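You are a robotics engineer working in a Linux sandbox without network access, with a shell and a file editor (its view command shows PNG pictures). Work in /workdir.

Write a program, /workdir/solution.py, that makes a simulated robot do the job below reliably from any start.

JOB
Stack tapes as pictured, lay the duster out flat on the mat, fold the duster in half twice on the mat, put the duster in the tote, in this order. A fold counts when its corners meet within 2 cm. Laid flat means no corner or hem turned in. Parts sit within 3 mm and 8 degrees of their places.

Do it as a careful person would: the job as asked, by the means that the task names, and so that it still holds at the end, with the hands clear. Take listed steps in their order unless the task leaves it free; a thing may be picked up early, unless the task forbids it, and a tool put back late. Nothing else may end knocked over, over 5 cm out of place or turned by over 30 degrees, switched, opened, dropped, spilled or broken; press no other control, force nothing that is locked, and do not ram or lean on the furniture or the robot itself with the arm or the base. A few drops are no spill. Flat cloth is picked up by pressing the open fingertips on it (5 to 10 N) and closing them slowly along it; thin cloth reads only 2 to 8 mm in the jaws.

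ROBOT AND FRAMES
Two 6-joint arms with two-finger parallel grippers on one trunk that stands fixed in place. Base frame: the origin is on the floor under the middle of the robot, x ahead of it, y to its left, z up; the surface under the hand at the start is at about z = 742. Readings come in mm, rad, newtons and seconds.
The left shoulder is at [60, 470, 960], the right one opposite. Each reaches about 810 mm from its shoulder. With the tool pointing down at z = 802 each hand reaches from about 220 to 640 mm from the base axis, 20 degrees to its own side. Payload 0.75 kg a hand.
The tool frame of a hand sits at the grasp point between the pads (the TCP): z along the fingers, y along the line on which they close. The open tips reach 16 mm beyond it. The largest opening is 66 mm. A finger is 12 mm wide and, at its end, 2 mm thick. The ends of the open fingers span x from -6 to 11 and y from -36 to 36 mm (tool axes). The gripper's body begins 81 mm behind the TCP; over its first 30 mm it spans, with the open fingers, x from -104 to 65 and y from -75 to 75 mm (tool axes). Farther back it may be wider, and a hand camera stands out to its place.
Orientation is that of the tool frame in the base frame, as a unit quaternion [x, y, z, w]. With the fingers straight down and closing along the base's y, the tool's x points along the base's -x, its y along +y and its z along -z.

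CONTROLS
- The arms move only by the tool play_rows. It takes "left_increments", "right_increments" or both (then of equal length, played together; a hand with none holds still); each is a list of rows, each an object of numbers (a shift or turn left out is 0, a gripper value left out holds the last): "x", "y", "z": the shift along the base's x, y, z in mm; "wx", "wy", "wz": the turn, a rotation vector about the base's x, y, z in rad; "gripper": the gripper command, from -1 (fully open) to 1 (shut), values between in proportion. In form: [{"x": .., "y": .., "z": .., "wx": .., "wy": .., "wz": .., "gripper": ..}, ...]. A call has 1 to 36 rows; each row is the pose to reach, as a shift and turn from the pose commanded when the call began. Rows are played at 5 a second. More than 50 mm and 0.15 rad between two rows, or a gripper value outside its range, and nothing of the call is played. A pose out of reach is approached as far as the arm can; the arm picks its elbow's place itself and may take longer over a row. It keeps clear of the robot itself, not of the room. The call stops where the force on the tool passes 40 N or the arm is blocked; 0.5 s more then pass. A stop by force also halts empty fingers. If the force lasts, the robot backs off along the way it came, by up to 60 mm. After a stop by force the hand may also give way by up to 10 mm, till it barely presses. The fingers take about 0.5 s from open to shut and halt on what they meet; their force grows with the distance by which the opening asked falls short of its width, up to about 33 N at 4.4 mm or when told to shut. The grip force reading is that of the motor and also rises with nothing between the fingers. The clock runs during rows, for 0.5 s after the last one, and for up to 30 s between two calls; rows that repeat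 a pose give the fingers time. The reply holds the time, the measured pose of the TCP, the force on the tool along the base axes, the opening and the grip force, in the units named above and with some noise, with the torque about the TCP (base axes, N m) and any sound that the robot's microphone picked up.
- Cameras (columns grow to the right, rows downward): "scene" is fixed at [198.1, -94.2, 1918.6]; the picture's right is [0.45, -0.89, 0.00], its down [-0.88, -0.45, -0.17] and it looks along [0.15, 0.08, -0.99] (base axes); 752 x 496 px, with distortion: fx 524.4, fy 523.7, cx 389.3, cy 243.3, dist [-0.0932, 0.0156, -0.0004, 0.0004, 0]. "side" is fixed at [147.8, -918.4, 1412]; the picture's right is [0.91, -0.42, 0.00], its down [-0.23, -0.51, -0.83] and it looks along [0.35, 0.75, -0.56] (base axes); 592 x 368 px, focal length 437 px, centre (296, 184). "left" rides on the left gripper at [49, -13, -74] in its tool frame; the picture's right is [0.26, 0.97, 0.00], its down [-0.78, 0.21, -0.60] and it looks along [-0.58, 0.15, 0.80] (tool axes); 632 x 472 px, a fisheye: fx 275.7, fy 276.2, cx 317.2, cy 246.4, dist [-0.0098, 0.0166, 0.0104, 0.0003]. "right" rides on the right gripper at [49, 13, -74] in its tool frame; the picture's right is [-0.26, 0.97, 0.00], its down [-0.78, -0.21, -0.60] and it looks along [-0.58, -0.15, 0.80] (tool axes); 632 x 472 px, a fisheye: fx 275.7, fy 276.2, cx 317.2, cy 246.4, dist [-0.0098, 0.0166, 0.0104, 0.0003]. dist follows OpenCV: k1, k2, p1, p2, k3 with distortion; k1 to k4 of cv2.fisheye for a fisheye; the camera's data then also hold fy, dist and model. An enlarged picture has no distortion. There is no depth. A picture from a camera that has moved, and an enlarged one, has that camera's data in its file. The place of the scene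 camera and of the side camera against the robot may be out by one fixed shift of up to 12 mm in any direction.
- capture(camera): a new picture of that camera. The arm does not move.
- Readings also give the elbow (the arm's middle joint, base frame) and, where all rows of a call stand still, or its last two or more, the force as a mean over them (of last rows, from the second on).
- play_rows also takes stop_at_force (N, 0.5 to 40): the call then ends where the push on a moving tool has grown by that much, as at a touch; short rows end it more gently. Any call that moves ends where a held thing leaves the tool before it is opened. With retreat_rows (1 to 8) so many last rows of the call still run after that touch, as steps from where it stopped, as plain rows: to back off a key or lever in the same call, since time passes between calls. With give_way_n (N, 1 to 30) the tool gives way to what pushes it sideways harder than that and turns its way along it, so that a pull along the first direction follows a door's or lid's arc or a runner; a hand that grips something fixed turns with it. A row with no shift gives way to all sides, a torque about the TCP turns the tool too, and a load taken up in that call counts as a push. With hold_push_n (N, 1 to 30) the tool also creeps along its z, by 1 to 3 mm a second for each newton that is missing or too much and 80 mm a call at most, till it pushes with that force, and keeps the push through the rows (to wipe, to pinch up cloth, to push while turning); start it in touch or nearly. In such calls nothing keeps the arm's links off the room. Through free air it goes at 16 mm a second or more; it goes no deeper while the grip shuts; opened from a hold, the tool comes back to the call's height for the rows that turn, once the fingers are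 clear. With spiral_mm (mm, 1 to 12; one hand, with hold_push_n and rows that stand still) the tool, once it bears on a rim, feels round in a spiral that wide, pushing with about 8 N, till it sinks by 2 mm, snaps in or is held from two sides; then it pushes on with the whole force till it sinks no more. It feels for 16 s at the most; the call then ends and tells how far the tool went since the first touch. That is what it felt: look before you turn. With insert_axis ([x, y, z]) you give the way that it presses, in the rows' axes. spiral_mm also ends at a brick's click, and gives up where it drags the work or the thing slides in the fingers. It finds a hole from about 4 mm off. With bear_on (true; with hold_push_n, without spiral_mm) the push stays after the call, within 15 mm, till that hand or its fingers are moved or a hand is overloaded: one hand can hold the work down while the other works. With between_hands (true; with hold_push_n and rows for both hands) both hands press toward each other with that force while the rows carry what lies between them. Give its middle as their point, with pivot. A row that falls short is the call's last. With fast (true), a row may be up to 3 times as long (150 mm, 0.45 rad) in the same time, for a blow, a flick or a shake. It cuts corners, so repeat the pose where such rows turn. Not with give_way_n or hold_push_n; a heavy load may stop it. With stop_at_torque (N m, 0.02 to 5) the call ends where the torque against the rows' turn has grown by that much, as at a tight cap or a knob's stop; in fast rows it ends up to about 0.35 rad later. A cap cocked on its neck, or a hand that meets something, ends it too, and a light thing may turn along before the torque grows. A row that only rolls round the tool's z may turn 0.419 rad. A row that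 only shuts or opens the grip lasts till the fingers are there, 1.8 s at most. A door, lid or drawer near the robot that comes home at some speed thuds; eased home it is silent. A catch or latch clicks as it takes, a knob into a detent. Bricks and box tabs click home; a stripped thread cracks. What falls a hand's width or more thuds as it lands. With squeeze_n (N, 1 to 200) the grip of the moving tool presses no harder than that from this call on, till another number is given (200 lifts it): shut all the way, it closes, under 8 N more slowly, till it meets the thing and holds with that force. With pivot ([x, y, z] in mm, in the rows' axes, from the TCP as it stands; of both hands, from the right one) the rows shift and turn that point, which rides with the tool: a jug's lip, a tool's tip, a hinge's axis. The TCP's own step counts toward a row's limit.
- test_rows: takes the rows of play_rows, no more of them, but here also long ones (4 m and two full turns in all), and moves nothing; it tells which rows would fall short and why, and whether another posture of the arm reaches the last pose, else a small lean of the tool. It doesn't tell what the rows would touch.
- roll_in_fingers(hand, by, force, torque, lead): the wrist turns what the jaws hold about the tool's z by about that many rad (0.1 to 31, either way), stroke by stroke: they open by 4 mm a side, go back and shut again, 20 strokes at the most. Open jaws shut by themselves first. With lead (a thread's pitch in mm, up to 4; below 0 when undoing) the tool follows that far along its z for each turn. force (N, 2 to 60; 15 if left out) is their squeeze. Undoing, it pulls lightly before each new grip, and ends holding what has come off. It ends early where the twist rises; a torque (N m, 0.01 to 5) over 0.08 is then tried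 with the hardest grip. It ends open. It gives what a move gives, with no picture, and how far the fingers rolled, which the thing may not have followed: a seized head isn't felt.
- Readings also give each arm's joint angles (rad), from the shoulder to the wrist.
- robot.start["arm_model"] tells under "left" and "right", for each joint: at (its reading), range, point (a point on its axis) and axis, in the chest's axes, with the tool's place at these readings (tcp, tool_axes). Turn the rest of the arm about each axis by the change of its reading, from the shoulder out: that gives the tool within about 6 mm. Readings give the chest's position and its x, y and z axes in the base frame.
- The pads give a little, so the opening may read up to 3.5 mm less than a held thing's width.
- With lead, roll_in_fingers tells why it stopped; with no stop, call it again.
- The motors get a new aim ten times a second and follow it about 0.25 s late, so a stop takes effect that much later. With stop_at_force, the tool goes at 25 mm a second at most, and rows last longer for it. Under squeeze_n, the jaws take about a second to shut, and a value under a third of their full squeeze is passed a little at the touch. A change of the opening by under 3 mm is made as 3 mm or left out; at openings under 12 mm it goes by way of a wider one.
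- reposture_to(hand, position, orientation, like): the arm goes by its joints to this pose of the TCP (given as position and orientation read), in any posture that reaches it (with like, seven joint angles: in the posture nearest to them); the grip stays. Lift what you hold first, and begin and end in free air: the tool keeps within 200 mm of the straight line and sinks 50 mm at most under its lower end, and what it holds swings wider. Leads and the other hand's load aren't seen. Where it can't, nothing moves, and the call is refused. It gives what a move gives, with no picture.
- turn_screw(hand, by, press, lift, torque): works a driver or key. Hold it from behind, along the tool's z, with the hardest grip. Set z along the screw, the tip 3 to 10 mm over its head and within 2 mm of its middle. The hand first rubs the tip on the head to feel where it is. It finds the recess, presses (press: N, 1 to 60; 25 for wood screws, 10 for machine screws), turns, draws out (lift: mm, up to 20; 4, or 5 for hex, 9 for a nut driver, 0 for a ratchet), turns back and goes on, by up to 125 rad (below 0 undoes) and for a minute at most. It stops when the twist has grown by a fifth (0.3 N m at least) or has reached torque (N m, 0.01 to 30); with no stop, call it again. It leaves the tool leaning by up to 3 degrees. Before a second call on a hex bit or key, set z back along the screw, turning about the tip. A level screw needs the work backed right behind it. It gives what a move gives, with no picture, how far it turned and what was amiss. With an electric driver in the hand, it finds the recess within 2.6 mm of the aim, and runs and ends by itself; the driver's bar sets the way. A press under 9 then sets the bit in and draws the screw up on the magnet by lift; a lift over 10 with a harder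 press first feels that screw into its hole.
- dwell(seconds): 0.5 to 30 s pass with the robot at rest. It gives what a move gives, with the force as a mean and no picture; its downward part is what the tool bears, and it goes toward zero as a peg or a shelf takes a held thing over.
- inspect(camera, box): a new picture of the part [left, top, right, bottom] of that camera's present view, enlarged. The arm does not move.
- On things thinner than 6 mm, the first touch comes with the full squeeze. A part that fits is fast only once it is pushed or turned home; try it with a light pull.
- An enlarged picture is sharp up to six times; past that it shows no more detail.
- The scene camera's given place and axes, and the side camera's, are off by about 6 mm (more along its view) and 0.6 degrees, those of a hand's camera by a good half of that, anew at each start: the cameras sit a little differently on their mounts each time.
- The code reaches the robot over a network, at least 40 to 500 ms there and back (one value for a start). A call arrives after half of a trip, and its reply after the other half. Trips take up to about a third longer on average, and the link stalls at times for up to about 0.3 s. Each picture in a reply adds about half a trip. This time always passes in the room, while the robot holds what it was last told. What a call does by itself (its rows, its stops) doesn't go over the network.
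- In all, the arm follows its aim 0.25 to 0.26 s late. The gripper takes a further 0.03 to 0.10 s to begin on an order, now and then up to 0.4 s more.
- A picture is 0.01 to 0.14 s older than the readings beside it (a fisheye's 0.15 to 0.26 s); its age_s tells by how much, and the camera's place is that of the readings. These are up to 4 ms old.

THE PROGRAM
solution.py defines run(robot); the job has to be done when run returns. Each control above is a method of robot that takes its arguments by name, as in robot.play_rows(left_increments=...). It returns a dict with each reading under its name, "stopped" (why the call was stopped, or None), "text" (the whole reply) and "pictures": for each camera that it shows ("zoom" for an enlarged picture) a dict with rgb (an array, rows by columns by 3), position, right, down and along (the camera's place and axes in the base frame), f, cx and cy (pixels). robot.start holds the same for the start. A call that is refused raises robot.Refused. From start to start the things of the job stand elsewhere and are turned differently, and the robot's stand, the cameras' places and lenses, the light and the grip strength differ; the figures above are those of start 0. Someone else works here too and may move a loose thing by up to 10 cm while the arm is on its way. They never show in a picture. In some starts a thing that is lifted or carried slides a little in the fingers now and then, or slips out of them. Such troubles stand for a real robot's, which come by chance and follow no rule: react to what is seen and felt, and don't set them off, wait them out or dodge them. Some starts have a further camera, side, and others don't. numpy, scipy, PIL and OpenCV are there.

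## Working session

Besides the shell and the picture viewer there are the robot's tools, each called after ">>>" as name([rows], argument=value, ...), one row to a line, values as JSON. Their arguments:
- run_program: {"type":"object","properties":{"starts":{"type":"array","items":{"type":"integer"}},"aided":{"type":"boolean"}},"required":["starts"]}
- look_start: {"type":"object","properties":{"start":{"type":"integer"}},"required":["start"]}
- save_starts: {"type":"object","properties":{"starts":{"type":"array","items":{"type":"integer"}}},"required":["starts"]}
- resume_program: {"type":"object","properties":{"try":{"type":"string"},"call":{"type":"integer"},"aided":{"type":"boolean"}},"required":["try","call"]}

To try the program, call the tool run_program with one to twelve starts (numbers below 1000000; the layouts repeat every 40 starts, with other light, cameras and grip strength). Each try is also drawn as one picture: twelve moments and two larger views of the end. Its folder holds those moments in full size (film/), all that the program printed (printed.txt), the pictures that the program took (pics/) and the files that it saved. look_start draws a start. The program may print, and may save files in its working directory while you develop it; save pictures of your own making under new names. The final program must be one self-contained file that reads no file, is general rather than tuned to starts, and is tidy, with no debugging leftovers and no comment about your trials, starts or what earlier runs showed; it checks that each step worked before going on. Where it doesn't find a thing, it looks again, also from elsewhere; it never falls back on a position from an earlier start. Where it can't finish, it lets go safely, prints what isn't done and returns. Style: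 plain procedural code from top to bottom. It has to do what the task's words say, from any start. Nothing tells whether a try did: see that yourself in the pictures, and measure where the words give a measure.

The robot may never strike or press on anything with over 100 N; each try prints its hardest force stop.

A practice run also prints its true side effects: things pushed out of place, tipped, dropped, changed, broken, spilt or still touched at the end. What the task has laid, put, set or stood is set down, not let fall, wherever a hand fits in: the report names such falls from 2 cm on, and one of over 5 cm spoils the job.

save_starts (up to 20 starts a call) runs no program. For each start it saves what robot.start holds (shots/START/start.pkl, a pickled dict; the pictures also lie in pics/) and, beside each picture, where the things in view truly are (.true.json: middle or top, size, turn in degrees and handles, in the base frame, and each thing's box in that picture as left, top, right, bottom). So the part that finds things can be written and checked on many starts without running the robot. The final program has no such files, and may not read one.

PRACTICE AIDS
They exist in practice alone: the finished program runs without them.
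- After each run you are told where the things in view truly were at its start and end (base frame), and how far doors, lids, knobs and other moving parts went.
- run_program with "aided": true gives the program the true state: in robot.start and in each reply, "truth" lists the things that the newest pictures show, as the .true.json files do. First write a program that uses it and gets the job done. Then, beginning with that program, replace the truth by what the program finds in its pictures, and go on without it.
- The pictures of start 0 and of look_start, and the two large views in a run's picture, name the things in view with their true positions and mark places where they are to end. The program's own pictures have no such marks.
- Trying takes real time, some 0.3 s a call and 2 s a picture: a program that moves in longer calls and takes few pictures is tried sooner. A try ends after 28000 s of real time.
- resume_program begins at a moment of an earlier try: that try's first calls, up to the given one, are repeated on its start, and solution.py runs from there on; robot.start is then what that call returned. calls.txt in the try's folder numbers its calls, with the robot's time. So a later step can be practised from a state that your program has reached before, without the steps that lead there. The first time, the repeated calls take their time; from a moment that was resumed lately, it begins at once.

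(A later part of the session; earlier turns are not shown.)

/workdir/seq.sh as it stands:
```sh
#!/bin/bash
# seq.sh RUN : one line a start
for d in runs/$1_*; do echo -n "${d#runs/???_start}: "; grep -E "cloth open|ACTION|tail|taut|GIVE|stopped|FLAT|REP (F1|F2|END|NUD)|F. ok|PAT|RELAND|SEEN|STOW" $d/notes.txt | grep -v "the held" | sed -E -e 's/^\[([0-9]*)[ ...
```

>>> run_program(starts=[120,121,122,123,124,125,126,127,129,130,133,137], aided=true)

```text
start 120: the program ran to its end; ended at 213 s after 159 calls; force stops 0; side effects: none; picture: runs/103_start120/film.png
truly, at the start (base frame, mm): black tape roll middle [372.0, 129.0, 749.0], turned 34.0 degrees; red tape roll middle [277.0, 145.0, 749.0], turned 92.0 degrees; green tape roll middle [330.0, 399.0, 749.0], turned 91.0 degrees; yellow tape roll middle [356.0, 279.0, 749.0], turned -162.0 degrees; duster middle [538.0, 201.0, 758.0], its own corners [[592.0, 240.0, 741.0], [631.0, 175.0, 754.0], [463.0, 193.0, 741.0], [465.0, 296.0, 741.0]], 26% lying open; mat top [418.0, -118.0, 742.0], turned -90.0 degrees; tote top [463.0, -453.0, 744.0], turned -90.0 degrees
truly, at the end (base frame, mm): black tape roll middle [302.0, -453.0, 753.0], turned -43.0 degrees; red tape roll middle [241.0, 222.0, 749.0], turned 100.0 degrees; green tape roll middle [330.0, 399.0, 749.0], turned 91.0 degrees; yellow tape roll middle [356.0, 279.0, 749.0], turned -162.0 degrees; duster middle [538.0, 201.0, 758.0], its own corners [[592.0, 240.0, 741.0], [631.0, 175.0, 754.0], [463.0, 193.0, 741.0], [465.0, 296.0, 741.0]], 26% lying open; mat top [418.0, -118.0, 742.0], turned -90.0 degrees; tote top [463.0, -453.0, 744.0], turned -90.0 degrees; tote middle [418.0, -453.0, 782.0],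 turned -90.0 degrees; wire hank middle [295.0, -931.0, 753.0], turned 90.0 degrees
Stopped: the red tape could not be put on the peg
Not done: stack the tapes; lay the duster flat; fold the duster twice; put the duster in the tote

start 121: the program ran to its end; ended at 927 s after 520 calls; force stops 5, the hardest at 40 N; side effects: none; picture: runs/103_start121/film.png
truly, at the start (base frame, mm): black tape roll middle [525.0, 412.0, 749.0], turned 58.0 degrees; red tape roll middle [343.0, 210.0, 749.0], turned 155.0 degrees; green tape roll middle [319.0, 369.0, 749.0], turned -18.0 degrees; yellow tape roll middle [419.0, 346.0, 749.0], turned -157.0 degrees; duster middle [616.0, 268.0, 756.0], its own corners [[679.0, 279.0, 741.0], [691.0, 197.0, 753.0], [553.0, 296.0, 741.0], [586.0, 368.0, 741.0]], 26% lying open; mat top [468.0, -68.0, 742.0], turned -90.0 degrees; tote top [513.0, -403.0, 744.0], turned -90.0 degrees; tote middle [468.0, -403.0, 782.0], turned -90.0 degrees
truly, at the end (base frame, mm): black tape roll middle [351.0, -403.0, 753.0], turned -40.0 degrees; red tape roll middle [353.0, -403.0, 772.0], turned 91.0 degrees; green tape roll middle [353.0, -404.0, 791.0], turned -102.0 degrees; yellow tape roll middle [352.0, -403.0, 810.0], turned 117.0 degrees; duster middle [417.0, 26.0, 757.0], its own corners [[414.0, -53.0, 743.0], [375.0, -34.0, 760.0], [365.0, -43.0, 746.0], [507.0, 87.0, 755.0]], 22% lying open; mat top [468.0, -68.0, 742.0], turned -90.0 degrees; tote top [513.0, -403.0, 744.0], turned -90.0 degrees; tote middle [468.0, -403.0, 782.0], turned -90.0 degrees; wire hank middle [345.0, -881.0, 753.0], turned 90.0 degrees
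Stopped: the duster could not be laid flat
Not done: lay the duster flat; fold the duster twice; put the duster in the tote

start 122: the program ran to its end; ended at 958 s after 504 calls; force stops 0; side effects: none; picture: runs/103_start122/film.png
truly, at the start (base frame, mm): black tape roll middle [446.0, 163.0, 749.0], turned -5.0 degrees; red tape roll middle [399.0, 360.0, 749.0], turned 92.0 degrees; green tape roll middle [351.0, 205.0, 749.0], turned -76.0 degrees; yellow tape roll middle [299.0, 310.0, 749.0], turned -169.0 degrees; duster middle [623.0, 318.0, 759.0], its own corners [[688.0, 338.0, 741.0], [683.0, 247.0, 748.0], [525.0, 345.0, 743.0], [560.0, 402.0, 744.0]], 22% lying open; mat top [468.0, -68.0, 742.0], turned -90.0 degrees; tote top [513.0, -403.0, 744.0], turned -90.0 degrees
truly, at the end (base frame, mm): black tape roll middle [351.0, -405.0, 753.0], turned -73.0 degrees; red tape roll middle [352.0, -405.0, 772.0], turned -1.0 degrees; green tape roll middle [352.0, -405.0, 791.0], turned -151.0 degrees; yellow tape roll middle [352.0, -405.0, 810.0], turned 119.0 degrees; duster middle [490.0, 147.0, 753.0], its own corners [[571.0, 65.0, 743.0], [426.0, 162.0, 741.0], [308.0, 225.0, 745.0], [584.0, 177.0, 769.0]], 37% lying open; mat top [468.0, -68.0, 742.0], turned -90.0 degrees; tote top [513.0, -404.0, 744.0], turned -90.0 degrees; tote middle [468.0, -404.0, 782.0], turned -90.0 degrees; wire hank middle [345.0, -881.0, 753.0], turned 90.0 degrees; wire hank middle [433.0, -924.0, 753.0], turned 90.0 degrees
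Stopped: the duster could not be laid flat
Not done: lay the duster flat; fold the duster twice; put the duster in the tote

start 123: the program ran to its end; ended at 932 s after 582 calls; force stops 0; side effects: none; picture: runs/103_start123/film.png
truly, at the start (base frame, mm): black tape roll middle [424.0, 278.0, 749.0], turned 124.0 degrees; red tape roll middle [339.0, 471.0, 749.0], turned -166.0 degrees; green tape roll middle [475.0, 504.0, 749.0], turned 110.0 degrees; yellow tape roll middle [316.0, 306.0, 749.0], turned 169.0 degrees; duster middle [578.0, 340.0, 758.0], its own corners [[629.0, 381.0, 741.0], [667.0, 300.0, 755.0], [513.0, 340.0, 741.0], [504.0, 439.0, 741.0]], 25% lying open; mat top [468.0, 32.0, 742.0], turned -90.0 degrees; tote top [513.0, -303.0, 744.0], turned -90.0 degrees
truly, at the end (base frame, mm): black tape roll middle [353.0, -303.0, 753.0], turned 63.0 degrees; red tape roll middle [351.0, -304.0, 772.0], turned 106.0 degrees; green tape roll middle [352.0, -303.0, 791.0], turned 17.0 degrees; yellow tape roll middle [352.0, -304.0, 810.0], turned 112.0 degrees; duster middle [427.0, 2.0, 746.0], its own corners [[452.0, 102.0, 744.0], [468.0, 107.0, 747.0], [454.0, 105.0, 750.0], [437.0, 102.0, 744.0]], 27% lying open; mat top [468.0, 32.0, 742.0], turned -90.0 degrees; tote top [513.0, -303.0, 744.0], turned -90.0 degrees; wire hank middle [345.0, -781.0, 753.0], turned 90.0 degrees; wire hank middle [433.0, -824.0, 753.0], turned 90.0 degrees; wire hank middle [331.0, -868.0, 753.0], turned 90.0 degrees; tote middle [468.0, -303.0, 782.0], turned -90.0 degrees; wire hank middle [438.0, -923.0, 753.0], turned 90.0 degrees
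Stopped: the duster could not be laid flat
Not done: lay the duster flat; fold the duster twice; put the duster in the tote

start 124: the program ran to its end; ended at 888 s after 564 calls; force stops 0; side effects: none; picture: runs/103_start124/film.png
truly, at the start (base frame, mm): black tape roll middle [326.0, 465.0, 749.0], turned 93.0 degrees; red tape roll middle [407.0, 250.0, 749.0], turned -122.0 degrees; green tape roll middle [400.0, 370.0, 749.0], turned 99.0 degrees; yellow tape roll middle [307.0, 199.0, 751.0], turned -35.0 degrees; duster middle [594.0, 307.0, 758.0], its own corners [[643.0, 342.0, 741.0], [678.0, 277.0, 762.0], [496.0, 234.0, 741.0], [503.0, 389.0, 741.0]], 26% lying open; mat top [468.0, -18.0, 742.0], turned -90.0 degrees; tote top [513.0, -353.0, 744.0], turned -90.0 degrees
truly, at the end (base frame, mm): black tape roll middle [353.0, -352.0, 753.0], turned -3.0 degrees; red tape roll middle [353.0, -352.0, 772.0], turned 177.0 degrees; green tape roll middle [353.0, -354.0, 791.0], turned 14.0 degrees; yellow tape roll middle [352.0, -353.0, 810.0], turned -84.0 degrees; duster middle [414.0, 10.0, 748.0], its own corners [[419.0, -86.0, 763.0], [448.0, -94.0, 743.0], [427.0, -89.0, 750.0], [426.0, -92.0, 744.0]], 26% lying open; mat top [468.0, -18.0, 742.0], turned -90.0 degrees; tote top [513.0, -353.0, 744.0], turned -90.0 degrees; wire hank middle [345.0, -831.0, 753.0], turned 90.0 degrees; tote middle [468.0, -353.0, 782.0], turned -90.0 degrees; wire hank middle [433.0, -874.0, 753.0], turned 90.0 degrees; wire hank middle [331.0, -918.0, 753.0], turned 90.0 degrees
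Stopped: the duster could not be laid flat
Not done: lay the duster flat; fold the duster twice; put the duster in the tote

start 125: the program ran to its end; ended at 910 s after 495 calls; force stops 0; side effects: none; picture: runs/103_start125/film.png
truly, at the start (base frame, mm): black tape roll middle [407.0, 257.0, 749.0], turned 99.0 degrees; red tape roll middle [361.0, 141.0, 751.0], turned -82.0 degrees; green tape roll middle [315.0, 262.0, 749.0], turned -79.0 degrees; yellow tape roll middle [422.0, 347.0, 749.0], turned 127.0 degrees; duster middle [575.0, 336.0, 757.0], its own corners [[634.0, 350.0, 741.0], [635.0, 268.0, 762.0], [492.0, 344.0, 742.0], [531.0, 434.0, 741.0]], 26% lying open; mat top [468.0, -68.0, 742.0], turned -90.0 degrees; tote top [513.0, -403.0, 744.0], turned -90.0 degrees; tote middle [468.0, -403.0, 782.0], turned -90.0 degrees
truly, at the end (base frame, mm): black tape roll middle [353.0, -403.0, 753.0], turned 45.0 degrees; red tape roll middle [351.0, -403.0, 772.0], turned -141.0 degrees; green tape roll middle [352.0, -404.0, 791.0], turned -146.0 degrees; yellow tape roll middle [353.0, -403.0, 810.0], turned 126.0 degrees; duster middle [503.0, 19.0, 746.0], its own corners [[547.0, 220.0, 770.0], [362.0, 48.0, 760.0], [493.0, -195.0, 746.0], [415.0, -23.0, 756.0]], 57% lying open; mat top [468.0, -68.0, 742.0], turned -90.0 degrees; tote top [513.0, -403.0, 744.0], turned -90.0 degrees; tote middle [468.0, -403.0, 782.0], turned -90.0 degrees; wire hank middle [345.0, -881.0, 753.0], turned 90.0 degrees; wire hank middle [433.0, -924.0, 753.0], turned 90.0 degrees
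Stopped: the duster could not be laid flat
Not done: lay the duster flat; fold the duster twice; put the duster in the tote

start 126: the program ran to its end; ended at 954 s after 546 calls; force stops 0; side effects: none; picture: runs/103_start126/film.png
truly, at the start (base frame, mm): black tape roll middle [409.0, 356.0, 749.0], turned 82.0 degrees; red tape roll middle [339.0, 245.0, 751.0], turned 151.0 degrees; green tape roll middle [347.0, 522.0, 749.0], turned -6.0 degrees; yellow tape roll middle [300.0, 395.0, 749.0], turned 81.0 degrees; duster middle [617.0, 348.0, 757.0], its own corners [[662.0, 391.0, 741.0], [704.0, 312.0, 755.0], [519.0, 322.0, 741.0], [590.0, 464.0, 741.0]], 26% lying open; mat top [468.0, 32.0, 742.0], turned -90.0 degrees; tote top [513.0, -303.0, 744.0], turned -90.0 degrees; tote middle [468.0, -303.0, 782.0], turned -90.0 degrees
truly, at the end (base frame, mm): black tape roll middle [353.0, -303.0, 753.0], turned 15.0 degrees; red tape roll middle [353.0, -302.0, 772.0], turned 103.0 degrees; green tape roll middle [353.0, -303.0, 791.0], turned -103.0 degrees; yellow tape roll middle [351.0, -303.0, 810.0], turned 21.0 degrees; duster middle [475.0, 62.0, 746.0], its own corners [[561.0, 214.0, 749.0], [552.0, 209.0, 743.0], [303.0, 39.0, 748.0], [311.0, 35.0, 751.0]], 50% lying open; mat top [468.0, 32.0, 742.0], turned -90.0 degrees; tote top [513.0, -303.0, 744.0], turned -90.0 degrees; wire hank middle [345.0, -781.0, 753.0], turned 90.0 degrees; wire hank middle [433.0, -824.0, 753.0], turned 90.0 degrees; wire hank middle [332.0, -868.0, 753.0], turned 90.0 degrees; tote middle [468.0, -303.0, 782.0], turned -90.0 degrees; wire hank middle [438.0, -923.0, 753.0], turned 90.0 degrees
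Stopped: the duster could not be laid flat
Not done: lay the duster flat; fold the duster twice; put the duster in the tote

start 127: the program ran to its end; ended at 963 s after 559 calls; force stops 0; side effects: none; picture: runs/103_start127/film.png
truly, at the start (base frame, mm): black tape roll middle [424.0, 220.0, 749.0], turned -175.0 degrees; red tape roll middle [304.0, 243.0, 749.0], turned -93.0 degrees; green tape roll middle [349.0, 483.0, 749.0], turned -36.0 degrees; yellow tape roll middle [389.0, 307.0, 749.0], turned 105.0 degrees; duster middle [586.0, 324.0, 757.0], its own corners [[641.0, 348.0, 741.0], [661.0, 269.0, 751.0], [502.0, 335.0, 741.0], [563.0, 446.0, 741.0]], 27% lying open; mat top [468.0, -18.0, 742.0], turned -90.0 degrees; tote top [513.0, -353.0, 744.0], turned -90.0 degrees; tote middle [468.0, -353.0, 782.0], turned -90.0 degrees
truly, at the end (base frame, mm): black tape roll middle [352.0, -352.0, 753.0], turned 125.0 degrees; red tape roll middle [353.0, -353.0, 772.0], turned -142.0 degrees; green tape roll middle [353.0, -353.0, 791.0], turned -136.0 degrees; yellow tape roll middle [353.0, -353.0, 810.0], turned 34.0 degrees; duster middle [487.0, -53.0, 745.0], its own corners [[333.0, -22.0, 766.0], [577.0, -200.0, 744.0], [564.0, -208.0, 743.0], [325.0, -14.0, 753.0]], 50% lying open; mat top [468.0, -18.0, 742.0], turned -90.0 degrees; tote top [513.0, -353.0, 744.0], turned -90.0 degrees; wire hank middle [345.0, -831.0, 753.0], turned 90.0 degrees; tote middle [468.0, -353.0, 782.0], turned -90.0 degrees; wire hank middle [433.0, -874.0, 753.0], turned 90.0 degrees; wire hank middle [332.0, -918.0, 753.0], turned 90.0 degrees
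Stopped: the duster could not be laid flat
Not done: lay the duster flat; fold the duster twice; put the duster in the tote

start 129: the program ran to its end; ended at 968 s after 500 calls; force stops 0; side effects: none; picture: runs/103_start129/film.png
truly, at the start (base frame, mm): black tape roll middle [408.0, 308.0, 749.0], turned 62.0 degrees; red tape roll middle [290.0, 178.0, 749.0], turned -19.0 degrees; green tape roll middle [427.0, 151.0, 750.0], turned -67.0 degrees; yellow tape roll middle [416.0, 431.0, 749.0], turned -74.0 degrees; duster middle [558.0, 332.0, 758.0], its own corners [[614.0, 348.0, 741.0], [622.0, 265.0, 758.0], [460.0, 333.0, 741.0], [478.0, 420.0, 741.0]], 26% lying open; mat top [468.0, -68.0, 742.0], turned -90.0 degrees; tote top [513.0, -403.0, 744.0], turned -90.0 degrees; tote middle [468.0, -403.0, 782.0], turned -90.0 degrees
truly, at the end (base frame, mm): black tape roll middle [352.0, -403.0, 753.0], turned -19.0 degrees; red tape roll middle [353.0, -403.0, 772.0], turned -72.0 degrees; green tape roll middle [353.0, -403.0, 791.0], turned -131.0 degrees; yellow tape roll middle [352.0, -403.0, 810.0], turned -176.0 degrees; duster middle [467.0, -26.0, 745.0], its own corners [[600.0, 67.0, 743.0], [618.0, -160.0, 743.0], [318.0, -179.0, 750.0], [372.0, 45.0, 749.0]], 89% lying open; mat top [468.0, -68.0, 742.0], turned -90.0 degrees; tote top [513.0, -403.0, 744.0], turned -90.0 degrees; tote middle [468.0, -403.0, 782.0], turned -90.0 degrees; wire hank middle [345.0, -881.0, 753.0], turned 90.0 degrees; wire hank middle [433.0, -924.0, 753.0], turned 90.0 degrees
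Stopped: the duster could not be laid flat
Not done: lay the duster flat; fold the duster twice; put the duster in the tote

start 130: the program ran to its end; ended at 914 s after 591 calls; force stops 15, the hardest at 40 N; side effects: none; picture: runs/103_start130/film.png
truly, at the start (base frame, mm): black tape roll middle [398.0, 278.0, 749.0], turned 87.0 degrees; red tape roll middle [309.0, 293.0, 749.0], turned -79.0 degrees; green tape roll middle [431.0, 434.0, 749.0], turned -51.0 degrees; yellow tape roll middle [304.0, 426.0, 749.0], turned 30.0 degrees; duster middle [642.0, 344.0, 761.0], its own corners [[676.0, 404.0, 741.0], [728.0, 326.0, 747.0], [552.0, 318.0, 741.0], [603.0, 365.0, 741.0]], 20% lying open; mat top [468.0, -18.0, 742.0], turned -90.0 degrees; tote top [513.0, -353.0, 744.0], turned -90.0 degrees
truly, at the end (base frame, mm): black tape roll middle [352.0, -354.0, 753.0], turned 31.0 degrees; red tape roll middle [353.0, -353.0, 772.0], turned -140.0 degrees; green tape roll middle [353.0, -353.0, 791.0], turned -142.0 degrees; yellow tape roll middle [353.0, -353.0, 810.0], turned -55.0 degrees; duster middle [644.0, 43.0, 757.0], its own corners [[589.0, -122.0, 743.0], [638.0, 22.0, 743.0], [623.0, 94.0, 743.0], [582.0, 27.0, 743.0]], 24% lying open; mat top [468.0, -18.0, 742.0], turned -90.0 degrees; tote top [513.0, -353.0, 744.0], turned -90.0 degrees; tote leaflet middle [809.0, -46.0, 873.0], turned -90.0 degrees; wire hank middle [345.0, -831.0, 753.0], turned 90.0 degrees; tote middle [468.0, -353.0, 782.0], turned -90.0 degrees; wire hank middle [433.0, -874.0, 753.0], turned 90.0 degrees; wire hank middle [332.0, -918.0, 753.0], turned 90.0 degrees
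Stopped: the duster could not be laid flat
Not done: lay the duster flat; fold the duster twice; put the duster in the tote

start 133: the program ran to its end; ended at 1019 s after 611 calls; force stops 0; side effects: none; picture: runs/103_start133/film.png
truly, at the start (base frame, mm): black tape roll middle [412.0, 227.0, 749.0], turned 94.0 degrees; red tape roll middle [323.0, 174.0, 749.0], turned 94.0 degrees; green tape roll middle [410.0, 355.0, 749.0], turned -158.0 degrees; yellow tape roll middle [321.0, 317.0, 749.0], turned 99.0 degrees; duster middle [587.0, 236.0, 759.0], its own corners [[645.0, 263.0, 741.0], [662.0, 181.0, 755.0], [499.0, 238.0, 741.0], [567.0, 354.0, 741.0]], 27% lying open; mat top [468.0, -68.0, 742.0], turned -90.0 degrees; tote top [513.0, -403.0, 744.0], turned -90.0 degrees
truly, at the end (base frame, mm): black tape roll middle [352.0, -402.0, 753.0], turned 35.0 degrees; red tape roll middle [353.0, -403.0, 772.0], turned 34.0 degrees; green tape roll middle [352.0, -403.0, 791.0], turned 118.0 degrees; yellow tape roll middle [352.0, -404.0, 810.0], turned 26.0 degrees; duster middle [509.0, -409.0, 749.0], its own corners [[432.0, -475.0, 745.0], [435.0, -474.0, 747.0], [429.0, -488.0, 745.0], [432.0, -482.0, 748.0]], 25% lying open; mat top [468.0, -68.0, 742.0], turned -90.0 degrees; tote top [513.0, -403.0, 744.0], turned -90.0 degrees; tote middle [468.0, -403.0, 782.0], turned -90.0 degrees; wire hank middle [345.0, -881.0, 753.0], turned 90.0 degrees; wire hank middle [433.0, -924.0, 753.0], turned 90.0 degrees
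Done: the tapes are stacked and the folded duster is in the tote.

start 137: the program ran to its end; ended at 949 s after 541 calls; force stops 0; side effects: none; picture: runs/103_start137/film.png
truly, at the start (base frame, mm): black tape roll middle [472.0, 353.0, 749.0], turned 94.0 degrees; red tape roll middle [318.0, 240.0, 751.0], turned -121.0 degrees; green tape roll middle [433.0, 460.0, 749.0], turned 2.0 degrees; yellow tape roll middle [361.0, 374.0, 749.0], turned 111.0 degrees; duster middle [675.0, 379.0, 758.0], its own corners [[727.0, 413.0, 741.0], [758.0, 337.0, 754.0], [592.0, 381.0, 741.0], [600.0, 481.0, 741.0]], 25% lying open; mat top [518.0, 82.0, 742.0], turned -90.0 degrees; tote top [563.0, -253.0, 744.0], turned -90.0 degrees; tote middle [518.0, -253.0, 782.0], turned -90.0 degrees
truly, at the end (base frame, mm): black tape roll middle [401.0, -253.0, 753.0], turned 32.0 degrees; red tape roll middle [401.0, -254.0, 772.0], turned -157.0 degrees; green tape roll middle [402.0, -253.0, 791.0], turned -75.0 degrees; yellow tape roll middle [400.0, -255.0, 810.0], turned 51.0 degrees; duster middle [547.0, 112.0, 745.0], its own corners [[380.0, 102.0, 761.0], [385.0, 104.0, 755.0], [649.0, 251.0, 748.0], [648.0, 240.0, 746.0]], 50% lying open; mat top [518.0, 82.0, 742.0], turned -90.0 degrees; tote top [562.0, -253.0, 744.0], turned -90.0 degrees; wire hank middle [395.0, -731.0, 753.0], turned 90.0 degrees; wire hank middle [381.0, -818.0, 753.0], turned 90.0 degrees; wire hank middle [483.0, -774.0, 753.0], turned 90.0 degrees; wire hank middle [488.0, -873.0, 753.0], turned 90.0 degrees; wire hank middle [386.0, -910.0, 753.0], turned 90.0 degrees
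Stopped: the duster could not be laid flat
Not done: lay the duster flat; fold the duster twice; put the duster in the tote
```

```bash
cd /workdir; ./seq.sh 103 | cut -c1-700; grep -E "REP (F1|F2|END|NUD|held)|behind|NUDGE|frame" runs/103*/notes.txt | sed -E 's/runs\/103_start//; s/\/notes.txt:\[[^]]*\]( REP)?//; s/ at \[.*//; s/from tip \[\[[^]]*\], \[[^]]*\], //' | cut -c1-100
```

```text
120: 
121: .26@171 .26@173 open .52@190 t392 S317T .70@216 hem GU .71@239 hem GU .72@262 hem S233F .96@290 hem S256F .67@321 open .38@339 t389 GU .14@360 t185 .16@365 open GU .17@384 open .46@401 t410 S391T .38@432 hem S257F .87@468 hem <l the force on> <l the force on> <l the force on> <l the force on> <l the force on> S286T GU .67@497 hem GU .22@520 
122: .23@197 .23@199 open .36@216 t366 S354T GU .30@249 open .49@268 t406 S362T .69@298 hem S245F .99@325 p7 1.00@339 FLAT:444 .50@378 F1:3,12 SEEN no top F.F .50@383 .50@385 open .47@402 t313 S299T .66@430 hem GU .66@452 hem S447F .36@504 
123: .23@168 .23@170 open .54@188 t413 S366T .72@216 hem S258F .99@245 FLAT:441 .50@284 F1:12,13 {5 [9. 8. 7.]} {7 [7. 3. 2.]} .25@332 F2:26 SEEN no top F.F .25@337 .25@339 open .23@355 t185 .28@360 open .28@376 t304 S283T .49@405 hem S234F .96@434 respread .99@461 FLAT:446 .50@499 F1:6,15 {5 [3. 2. 2.]} {16 [ 8. 13.  4.]} .26@544 F2:21 {18 [20.  2.  7.]} .26@558 NUD:15 {17 [ 3. 14.  7.]} .26@575 NUD:32 F.F .26@580 .26@582 
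124: .26@183 .26@185 open .40@202 t378 GU .38@223 t392 S372T .43@253 hem S213F .85@279 hem S264F .99@308 FLAT:439 .49@348 F1:12,17 SEEN no top F.F .49@353 .49@355 open .39@371 t313 S314T .54@402 hem S238F .99@433 p8 .97@448 FLAT:441 .48@489 F1:12,21 {6 [6. 1. 2.]} {15 [ 6.  2. 14.]} .26@557 F2:36 SEEN no top F.F .26@562 .26@564 
125: .25@179 .25@181 open .45@198 t383 S307T .35@224 open .33@241 t374 S387T .49@269 hem S447F .33@323 open .56@340 t407 S294T .72@367 hem S200F .82@394 hem S187F .76@421 hem S172F .71@448 open .32@465 t372 S370T .57@495 
126: <r the force on> .26@209 .26@211 open .39@229 t370 S355T .57@259 hem GU .57@283 hem S219F .98@311 p10 1.00@327 p9 1.00@344 p10 .99@361 p10 .99@377 p10 .99@393 respread GU .27@423 open .43@438 t396 .29@443 t408 S385T .54@471 hem S238F .98@499 FLAT:445 .49@538 F1:12,9 {6 [ 9. 11. 10.]} SEEN no top F.F .49@544 .49@546 
127: .26@196 .26@198 open GU .26@214 open .33@232 t395 S384T .58@262 hem S245F .99@292 FLAT:437 .50@331 F1:7,11 {9 [9. 4. 3.]} {9 [ 7.  4. 11.]} .25@376 F2:19 SEEN no top F.F .25@381 .25@383 open .25@402 t191 .26@407 open GU .27@423 open .31@441 t301 S327T .61@470 hem S236F .98@499 p10 .99@514 FLAT:446 .49@552 F1:15,17 SEEN no top F.F .49@557 .49@559 
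129: .25@168 .25@170 open .38@187 t386 S392T .47@215 hem S308F .84@250 hem S214T 1.00@277 p8 1.01@294 FLAT:442 .50@351 F1:9,9 {14 [11.  3. 11.]} {6 [0. 3. 6.]} .26@397 F2:21 SEEN no top F.F .26@402 .26@404 open .19@422 t200 .27@427 open .44@443 t300 S299T .77@472 hem S180F .90@500 
130: .19@175 .19@177 open GU .19@193 open .31@210 t329 S322T .64@239 hem S263F .99@272 FLAT:443 .49@311 F1:10,17 {11 [12.  4.  3.]} {14 [10.  5. 10.]} .25@357 F2:17 SEEN no top F.F .25@362 .25@364 open .44@382 t313 S315T .46@411 hem S212F .82@436 hem S178F .88@461 hem S216F <r the force on> <r the arm was > <r the force on> <r the force on> <r the arm was > <r the arm was > .23@492 open GU <r the force on> .23@499 open GU <r the arm was > <r the force on> .23@506 open GU <r the force on> <r the arm was > .23@513 open GU <r the force on> <r the arm was > .23@520 open GU <r the force on> .23@527 open GU <r the force on> <r the arm was > .22@534 open GU <r the arm was > .22@541 open GU <r the f
133: .26@181 .26@183 open .56@200 t405 S359T .64@229 hem GU .66@252 hem GU .67@277 hem S227F 1.00@305 FLAT:445 .50@344 F1:10,8 {9 [9. 3. 2.]} {11 [9. 2. 9.]} .26@392 F2:13 SEEN no top F.F .26@397 .26@399 open .43@414 t316 S313T .76@446 hem S254F 1.00@474 FLAT:443 .50@513 F1:11,8 {6 [2. 7. 5.]} {15 [12.  3. 10.]} .27@561 F2:22 {4 [12. 12. 13.]} .27@566 .25@596 END:14 {11 False} .25@609 NUD:15 {6 False} STOW True True 
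137: .24@208 .24@210 open .45@228 t363 GU .54@250 t371 S354T .38@277 hem S317T .56@309 hem S176F .70@336 hem S191F .73@364 open .42@379 t403 S366T .57@409 hem S245F .93@437 p9 .94@454 p8 .95@468 respread .98@495 FLAT:448 .49@533 F1:11,8 {7 [9. 3. 2.]} SEEN no top F.F .49@539 .49@541 
120 frame shift [-0.7 16.7  0. ]
121 frame shift [-24.8  -6.9   0. ]
122 frame shift [-8.9  0.   0. ]
122 F1 2-1 [ 1. -3.] z [3. 4.] 3-4 [ 2. -3.] z [ 4. 16.] pairs 3 12
123 frame shift [-3.9 11.7  0. ]
123 F1 2-1 [-4.  4.] z [ 4. 15.] 3-4 [ 4. -9.] z [0. 9.] pairs 12 13
123 held 45 [-5, 6, 8], [-2, 16, -1]] span 135 [8.4, 3.9]
123 behind 0.00 8.4
123 F2 ( -2   0  8) (  5  -3 19) (-20   5 20) z1 7 all 26
123 F1 2-1 [3. 1.] z [ 7. 12.] 3-4 [13.  7.] z [ 8. 11.] pairs 6 15
123 held 45 [-5, 4, 22], [-4, 8, 11]] span 121 [2.5, 8.1]
123 behind 0.00 2.5
123 F2 ( -7  10  1) (  4  11  6) (-12  16  7) z1 0 all 21
123 NUDGE [10.4 -8.9]
123 NUD (  2   2  2) ( 14   1  5) (  2   6  7) z1 0 all 15
123 NUDGE [ 8.4 -8.3]
123 NUD ( 12  -8  1) ( 28 -13  4) ( 16  -7  7) z1 1 all 32
124 frame shift [-1.3  2.1  0. ]
124 F1 2-1 [ 8. -6.] z [11.  4.] 3-4 [10.  8.] z [12.  0.] pairs 12 17
124 F1 2-1 [ 6. -7.] z [1. 8.] 3-4 [ 9. -4.] z [ 0. 18.] pairs 12 21
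124 held 45 [-2, 8, 24], [0, 16, 1]] span 104 [4.2, 2.9]
124 behind 0.00 2.9
124 F2 ( -1  -3  7) ( 19 -11  0) ( -9  -1 20) z1 1 all 36
125 frame shift [3.4 6.3 0. ]
126 frame shift [14.  -0.6  0. ]
126 F1 2-1 [10. -1.] z [0. 6.] 3-4 [ 4. -8.] z [5. 8.] pairs 12 9
127 frame shift [4.4 0.5 0. ]
127 F1 2-1 [ 2. -4.] z [ 5. 10.] 3-4 [ 4. -4.] z [0. 9.] pairs 7 11
127 held 45 [-2, 9, 0], [-1, 9, 2]] span 129 [3.2, 3.6]
127 behind 0.00 3.6
127 F2 (  2  -5  5) (  3  -4 19) (-13  -4 16) z1 3 all 19
127 F1 2-1 [  6. -14.] z [0. 1.] 3-4 [11.  2.] z [10. 23.] pairs 15 17
129 frame shift [  2.9 -10.5   0. ]
129 F1 2-1 [ 9. -1.] z [7. 7.] 3-4 [6. 7.] z [3. 4.] pairs 9 9
129 held 45 [-2, 1, 5], [-1, 6, -4]] span 130 [3.9, 3.1]
129 behind 0.00 2.9
129 F2 (  2   2  4) (  4  -6 15) (-12  -6 18) z1 2 all 21
130 frame shift [9.5 5.4 0. ]
130 F1 2-1 [ 6. -3.] z [1. 8.] 3-4 [10. -6.] z [ 1. 13.] pairs 10 17
130 held 45 [-3, 1, 22], [-3, 1, 8]] span 145 [1.2, 3.4]
130 behind 0.00 3.4
130 F2 (  6  -3  3) ( 17  -4  0) (  9  -3  9) z1 1 all 17
133 frame shift [19.8  3.2  0. ]
133 F1 2-1 [ 5. -5.] z [0. 7.] 3-4 [ 7. -2.] z [2. 5.] pairs 10 8
133 held 37 [0, 18, 9], [-3, 10, 10]] span 138 [2.0, 3.6]
133 behind 0.00 3.6
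133 F2 (  3  -3  1) (  9   3  4) (  7  -0 11) z1 0 all 13
133 F1 2-1 [ 7. -6.] z [3. 9.] 3-4 [-3.  2.] z [13. 20.] pairs 11 8
133 held 37 [-4, 15, 23], [-5, 0, 20]] span 129 [3.7, 3.2]
133 behind 0.00 3.2
133 F2 (  5  -6  2) ( 22   2  0) ( 16  -3  3) z1 0 all 22
133 held (  6  -5  1) ( 22   2  0) ( 10  -3  4) z1 0 all 22
133 END ( -1  -3  4) ( 12   3  2) (  1   1  6) z1 2 all 14
133 NUDGE [ 6.6 -4.8]
133 NUD ( -1  -3  4) ( 13   3  2) (  7   0  5) z1 2 all 15
137 frame shift [-9.6  8.5  0. ]
137 F1 2-1 [-7. -9.] z [5. 3.] 3-4 [-5.  1.] z [12. 18.] pairs 11 8
```

```bash
cd /workdir; grep -vE "said|frame" runs/103_start120/notes.txt | sed -n '8,40p' | cut -c1-190; grep -E "top corner|REP (F1|F2|END|NUD)" runs/103*/notes.txt | sed -E 's/runs\/103_start//; s/\/notes.txt:\[[^]]*\]( REP)?//; s/ at \[.*//; s/\[[^]]*\] box.*//' | awk '/top corner/{printf " %s/%s", $6, $8; next}{printf "\n%s %s", $1, $2}'
```

```text
[53 91s 108r] peg [ 300.1 -454.8] [ 298.9 -450.5]
[56 95s 112r] over peg [-0.2 -1.1  6.5]
[57 97s 114r] on peg [  0.1  -0.1 -11.4]
[57 97s 114r]  right tip [ 305.  -454.1  821.3] lag [ 0.1 -0.2  0.6] [0.2 0.  0. ] F [1.8, -0.1, 3.2] w 55.2 gf 32.7
[58 100s 119r] lowered -1.0 right tip [ 306.3 -454.   751.7] lag [ 1.3 -0.1  0.5] [ 0.3 -0.1  0.3] F [-1.0, 0.1, 11.6] w 55.2 gf 33.5
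[69 112s 134r] pick left red [277.7 143.1 760. ] [276.5 143.5 760. ] twist 0.00 lean 0.00
[71 115s 137r] round tape [277.4 142.3 745. ] left tip [275.7 146.  742.3] lag [-1.4  3.6 -2.8] [0.3 0.5 0. ] F [-3.9, 5.4, 2.0] w 66.0 gf 0.0
[81 128s 151r] pick left red [242.5 220.7 760. ] [241.3 220.3 760. ] twist 0.00 lean 0.00
[85 132s 155r] round tape [242.2 219.1 745. ] left tip [241.5 222.4 776.7] lag [0. 0. 0.] [0. 0. 0.] F [-1.9, 2.9, 1.8] w 66.0 gf 0.0
[93 140s 167r] pick left red [242.5 220.7 760. ] [241.3 221.1 760. ] twist 0.00 lean 0.00
[97 144s 170r] round tape [242.2 219.9 745. ] left tip [243.7 221.  778.5] lag [0. 0. 0.] [0. 0. 0.] F [0.4, -0.7, 2.8] w 66.0 gf 0.0
[105 153s 180r] pick left red [242.5 220.7 760. ] [241.3 221.1 760. ] twist 0.00 lean 0.00
[109 158s 184r] round tape [242.2 219.9 745. ] left tip [241.9 221.1 778.4] lag [0. 0. 0.] [0. 0. 0.] F [-0.6, 1.4, 2.3] w 66.0 gf 0.1
[117 166s 194r] pick left red [242.5 220.7 760. ] [241.3 221.1 760. ] twist 0.00 lean 0.00
[121 171s 197r] round tape [242.2 219.9 745. ] left tip [242.1 220.8 779.3] lag [0. 0. 0.] [0. 0. 0.] F [-0.5, 0.7, 3.3] w 66.0 gf 0.0
[129 179s 208r] pick left red [242.5 220.7 760. ] [241.3 221.1 760. ] twist 0.00 lean 0.00
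[133 183s 212r] round tape [242.2 219.9 745. ] left tip [244.  221.2 776.4] lag [0. 0. 0.] [0. 0. 0.] F [0.8, -1.4, 1.9] w 66.0 gf 0.0
[141 192s 225r] pick left red [242.5 220.7 760. ] [241.3 221.1 760. ] twist 0.00 lean 0.00
[145 196s 228r] round tape [242.2 219.9 745. ] left tip [240.3 223.  780. ] lag [0. 0. 0.] [0. 0. 0.] F [-1.6, 1.9, 1.7] w 66.0 gf 0.2
[153 205s 242r] pick left red [242.5 220.7 760. ] [241.3 221.1 760. ] twist 0.00 lean 0.00
[157 209s 245r] round tape [242.2 219.9 745. ] left tip [243.5 218.9 778.8] lag [0. 0. 0.] [0. 0. 0.] F [0.4, -0.1, 3.1] w 66.0 gf 0.0

122 F1 0.73/0.29
123 F1 0.74/0.70 0.69/0.53
123 F2 0.44/0.19
123 F1 0.76/0.82 0.78/0.72
123 F2 0.62/0.56
123 NUD 0.73/0.78
123 NUD 0.74/0.70
124 F1 0.36/0.20
124 F1 0.71/0.45 0.67/0.57
124 F2 0.18/0.24
126 F1 0.61/0.63 0.66/0.20
127 F1 0.55/0.56 0.67/0.67
127 F2 0.40/0.26
127 F1 0.45/0.17
129 F1 0.60/0.67 0.63/0.68
129 F2 0.32/0.17
130 F1 0.77/0.68 0.53/0.31
130 F2 0.32/0.20
133 F1 0.62/0.51 0.78/0.81
133 F2 0.50/0.28
133 F1 0.70/0.50 0.80/0.70
133 F2 0.71/0.51
133 END 0.66/0.61
133 NUD 0.64/0.49
137 F1 0.72/0.47 0.30/0.28
```

```bash
cd /workdir; grep -nE "taut|stopped|ACTION|take |GIVE|span" runs/103_start130/notes.txt | awk -F'[][ ]' '$2>460 && $2<508' | cut -c1-230; grep -nE "taut|stopped|ACTION|take |GIVE" runs/103_start121/notes.txt | awk -F'[][ ]' '$2>465 && $2<498' | cut -c1-230
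```

```text
257:[461 724s 1691r] ACTION hem
258:[461 724s 1691r] take {'left': ([-125.0, -104.0], 69, 0.56), 'right': ([96.0, -106.0], 85, 0.28)} None
263:[473 742s 1727r] stopped: stopped in row 3 (right hand): the held thing left the tool; the commanded pose is now the measured one
268:[478 754s 1757r]   span 209 190.7 pull -1.2 -0.0 1.6 1.6
269:[479 756s 1761r]   span 218 204.2 pull -0.2 0.0 1.6 1.6
270:[480 757s 1764r]   span 227 212.2 pull -1.0 0.4 1.6 1.6
271:[481 758s 1767r]   span 236 216.3 pull 0.9 0.0 1.6 1.6
272:[482 759s 1770r]   span 245 219.2 pull 1.4 1.0 1.6 1.6
273:[483 760s 1772r] taut 216 away False swing -1.56 pull 3.0 3.7
274:[484 760s 1783r] stopped: stopped in row 15 (right hand): the force on the tool passed its limit at 40 N (the readings are from after the stop); the commanded pose is now the measured one
275:[485 764s 1788r] stopped: stopped in row 2 (right hand): the arm was blocked; the commanded pose is now the measured one
277:[486 766s 1794r] stopped: stopped in row 2 (right hand): the force on the tool passed its limit at 40 N (the readings are from after the stop); the commanded pose is now the measured one
281:[487 768s 1800r] stopped: stopped in row 2 (right hand): the force on the tool passed its limit at 40 N (the readings are from after the stop); the commanded pose is now the measured one
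283:[488 771s 1802r] stopped: stopped in row 2 (right hand): the arm was blocked; the commanded pose is now the measured one
285:[489 772s 1803r] stopped: stopped in row 4 (right hand): the arm was blocked; the commanded pose is now the measured one
291:[492 774s 1806r] ACTION open
293:[492 774s 1807r] take {'left': ([200.0, 171.0], -115, 0.52)} None
295:[493 776s 1808r] GIVE UP {'left': 28.1}
298:[496 778s 1811r] stopped: stopped in row 4 (right hand): the force on the tool passed its limit at 40 N (the readings are from after the stop); the commanded pose is now the measured one
305:[499 781s 1814r] ACTION open
307:[499 781s 1815r] take {'left': ([166.0, 171.0], -90, 0.44)} None
309:[500 783s 1816r] GIVE UP {'left': 28.1}
312:[503 785s 1820r] stopped: stopped in row 5 (right hand): the arm was blocked; the commanded pose is now the measured one
313:[504 787s 1822r] stopped: stopped in row 1 (right hand): the force on the tool passed its limit at 40 N (the readings are from after the stop); the commanded pose is now the measured one
320:[506 789s 1824r] ACTION open
322:[506 789s 1824r] take {'left': ([145.0, 134.0], 22, 0.48)} None
324:[507 791s 1826r] GIVE UP {'left': 28.1}
270:[468 821s 1853r] ACTION hem
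271:[468 821s 1853r] take {'left': ([71.0, 130.0], -122, 0.32), 'right': ([146.0, -93.0], 162, 0.48)} None
280:[483 849s 1921r] stopped: stopped in row 6 (left hand): the force on the tool passed its limit at 40 N (the readings are from after the stop); the commanded pose is now the measured one
282:[484 850s 1925r] stopped: stopped in row 3 (left hand): the force on the tool passed its limit at 40 N (the readings are from after the stop); the commanded pose is now the measured one
284:[485 852s 1930r] stopped: stopped in row 4 (left hand): the force on the tool passed its limit at 40 N (the readings are from after the stop); the commanded pose is now the measured one
286:[486 853s 1933r] stopped: stopped in row 3 (left hand): the force on the tool passed its limit at 40 N (the readings are from after the stop); the commanded pose is now the measured one
288:[487 854s 1936r] stopped: stopped in row 3 (left hand): the force on the tool passed its limit at 40 N (the readings are from after the stop); the commanded pose is now the measured one
289:[487 855s 1936r] taut 286 away True swing -0.35 pull -0.3 -0.2
290:[488 860s 1942r] GIVE UP {'left': 0.0, 'right': 0.7}
296:[497 882s 1968r] ACTION hem
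297:[497 882s 1968r] take {'left': ([-185.0, 73.0], 8, 0.3), 'right': ([-143.0, -103.0], 18, 0.3)} None
```

```bash
cd /workdir; sed -n '272,290p' runs/103_start130/notes.txt | cut -c1-330; echo; sed -n '276,290p' runs/103_start121/notes.txt | cut -c1-330; echo; grep -E "^\[(7[0-9]|8[0-5]) " runs/103_start120/notes.txt | cut -c1-330
```

```text
[482 759s 1770r]   span 245 219.2 pull 1.4 1.0 1.6 1.6
[483 760s 1772r] taut 216 away False swing -1.56 pull 3.0 3.7
[484 760s 1783r] stopped: stopped in row 15 (right hand): the force on the tool passed its limit at 40 N (the readings are from after the stop); the commanded pose is now the measured one
[485 764s 1788r] stopped: stopped in row 2 (right hand): the arm was blocked; the commanded pose is now the measured one
[485 764s 1788r] said: left hand out of reach, approached as far as the arm can: row 1 (row 1: joint 3 at its end (1 is at the shoulder); short by 25.0 mm and 0.052 rad) | right hand out of reach, approached as far as the arm can: row 1 (row 1: joint 3 at its end (1 is at the shoulder); short by 23.0 mm and 0.035 rad)
[486 766s 1794r] stopped: stopped in row 2 (right hand): the force on the tool passed its limit at 40 N (the readings are from after the stop); the commanded pose is now the measured one
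[486 766s 1794r] said: left hand out of reach, approached as far as the arm can: row 1 (row 1: joint 3 at its end (1 is at the shoulder); short by 18.0 mm and 0.017 rad)
[486 768s 1794r] down [183.4  87.4] left tip [ 653.3   71.5 1042.1] lag [0. 0. 0.] [0. 0. 0.] F [5.0, -4.2, 2.1] w 1.6 gf 33.0
[486 768s 1794r] down [137.2 -80.2] right tip [607.4 -96.2 877.6] lag [0. 0. 0.] [0. 0. 0.] F [-5.5, -2.6, -1.4] w 1.6 gf 33.0
[487 768s 1800r] stopped: stopped in row 2 (right hand): the force on the tool passed its limit at 40 N (the readings are from after the stop); the commanded pose is now the measured one
[487 768s 1800r] said: left hand out of reach, approached as far as the arm can: row 1 (row 1: joint 3 at its end (1 is at the shoulder); short by 14.0 mm and 0.0 rad)
[488 771s 1802r] stopped: stopped in row 2 (right hand): the arm was blocked; the commanded pose is now the measured one
[488 771s 1802r] said: left hand out of reach, approached as far as the arm can: row 1 (row 1: joint 3 at its end (1 is at the shoulder); short by 16.0 mm and 0.07 rad)
[489 772s 1803r] stopped: stopped in row 4 (right hand): the arm was blocked; the commanded pose is now the measured one
[490 773s 1804r] said: left hand out of reach, approached as far as the arm can: row 1 (row 1: joint 3 at its end (1 is at the shoulder); short by 6.0 mm and 0.07 rad)
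[492 774s 1806r] cloth open 0.23 0.24 [[121, -104, 743], [170, 40, 743], [155, 112, 743], [114, 45, 743]]
[492 774s 1806r] flat? open 0.225 sides [ 52.6 252.2 154.9 276.3] gaps [ 0.4  0.2 62.6 25.4] stray 40.6 at [[137.0, -95.0], [183.0, -69.0], [282.0, 163.0], [128.0, 181.0]]
[492 774s 1806r] flat? open 0.225 sides [ 52.6 252.2 154.9 276.3] gaps [ 0.4  0.2 62.6 25.4] stray 40.6 at [[137.0, -95.0], [183.0, -69.0], [282.0, 163.0], [128.0, 181.0]]
[492 774s 1806r] flat? open 0.225 sides [ 52.6 252.2 154.9 276.3] gaps [ 0.4  0.2 62.6 25.4] stray 40.6 at [[137.0, -95.0], [183.0, -69.0], [282.0, 163.0], [128.0, 181.0]]

[480 842s 1893r] pinched left tip [547.3  56.3 746.1] lag [-0.5 -2.4 -0.3] [-0.  -0.2  0.4] F [-3.38, 2.16, 10.73] w 11.9 gf 0.2
[480 842s 1893r] pinched right tip [ 622.  -158.8  747.9] lag [-3.4  2.9 -0.3] [-0.   0.4  0.7] F [-9.87, -5.07, 10.36] w 12.2 gf 2.4
[482 849s 1916r] lifted left tip [536.7  61.8 754.9] lag [ 0.  0. -0.] [-0.  0.  0.] F [7.1, -8.1, -7.1] w 2.3 gf 33.4
[482 849s 1916r] lifted right tip [ 614.8 -155.5  765.7] lag [0. 0. 0.] [0. 0. 0.] F [15.2, 8.0, -5.9] w 2.3 gf 5.4
[483 849s 1921r] stopped: stopped in row 6 (left hand): the force on the tool passed its limit at 40 N (the readings are from after the stop); the commanded pose is now the measured one
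[483 850s 1921r]   span 225 233.3 pull 0.5 1.6 1.3 2.0
[484 850s 1925r] stopped: stopped in row 3 (left hand): the force on the tool passed its limit at 40 N (the readings are from after the stop); the commanded pose is now the measured one
[484 852s 1925r]   span 234 249.5 pull -0.4 -0.0 1.3 0.7
[485 852s 1930r] stopped: stopped in row 4 (left hand): the force on the tool passed its limit at 40 N (the readings are from after the stop); the commanded pose is now the measured one
[485 853s 1930r]   span 243 269.1 pull -0.4 0.5 1.0 0.7
[486 853s 1933r] stopped: stopped in row 3 (left hand): the force on the tool passed its limit at 40 N (the readings are from after the stop); the commanded pose is now the measured one
[486 854s 1933r]   span 252 281.9 pull -0.5 0.0 0.7 0.7
[487 854s 1936r] stopped: stopped in row 3 (left hand): the force on the tool passed its limit at 40 N (the readings are from after the stop); the commanded pose is now the measured one
[487 855s 1936r] taut 286 away True swing -0.35 pull -0.3 -0.2
[488 860s 1942r] GIVE UP {'left': 0.0, 'right': 0.7}

[71 115s 137r] round tape [277.4 142.3 745. ] left tip [275.7 146.  742.3] lag [-1.4  3.6 -2.8] [0.3 0.5 0. ] F [-3.9, 5.4, 2.0] w 66.0 gf 0.0
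[81 128s 151r] pick left red [242.5 220.7 760. ] [241.3 220.3 760. ] twist 0.00 lean 0.00
[82 128s 152r] said: left hand out of reach, approached as far as the arm can: row 3 (row 3: the arm would meet the robot's body; short by 11.0 mm and 0.0 rad)
[83 129s 153r] said: left hand out of reach, approached as far as the arm can: row 1 (row 1: the arm would meet the robot's body; short by 9.0 mm and 0.0 rad)
[84 130s 154r] said: left hand out of reach, approached as far as the arm can: row 1 (row 1: the arm would meet the robot's body; short by 10.0 mm and 0.0 rad)
[85 131s 155r] said: left hand out of reach, approached as far as the arm can: row 1 (row 1: the arm would meet the robot's body; short by 10.0 mm and 0.0 rad)
[85 132s 155r] round tape [242.2 219.1 745. ] left tip [241.5 222.4 776.7] lag [0. 0. 0.] [0. 0. 0.] F [-1.9, 2.9, 1.8] w 66.0 gf 0.0
```

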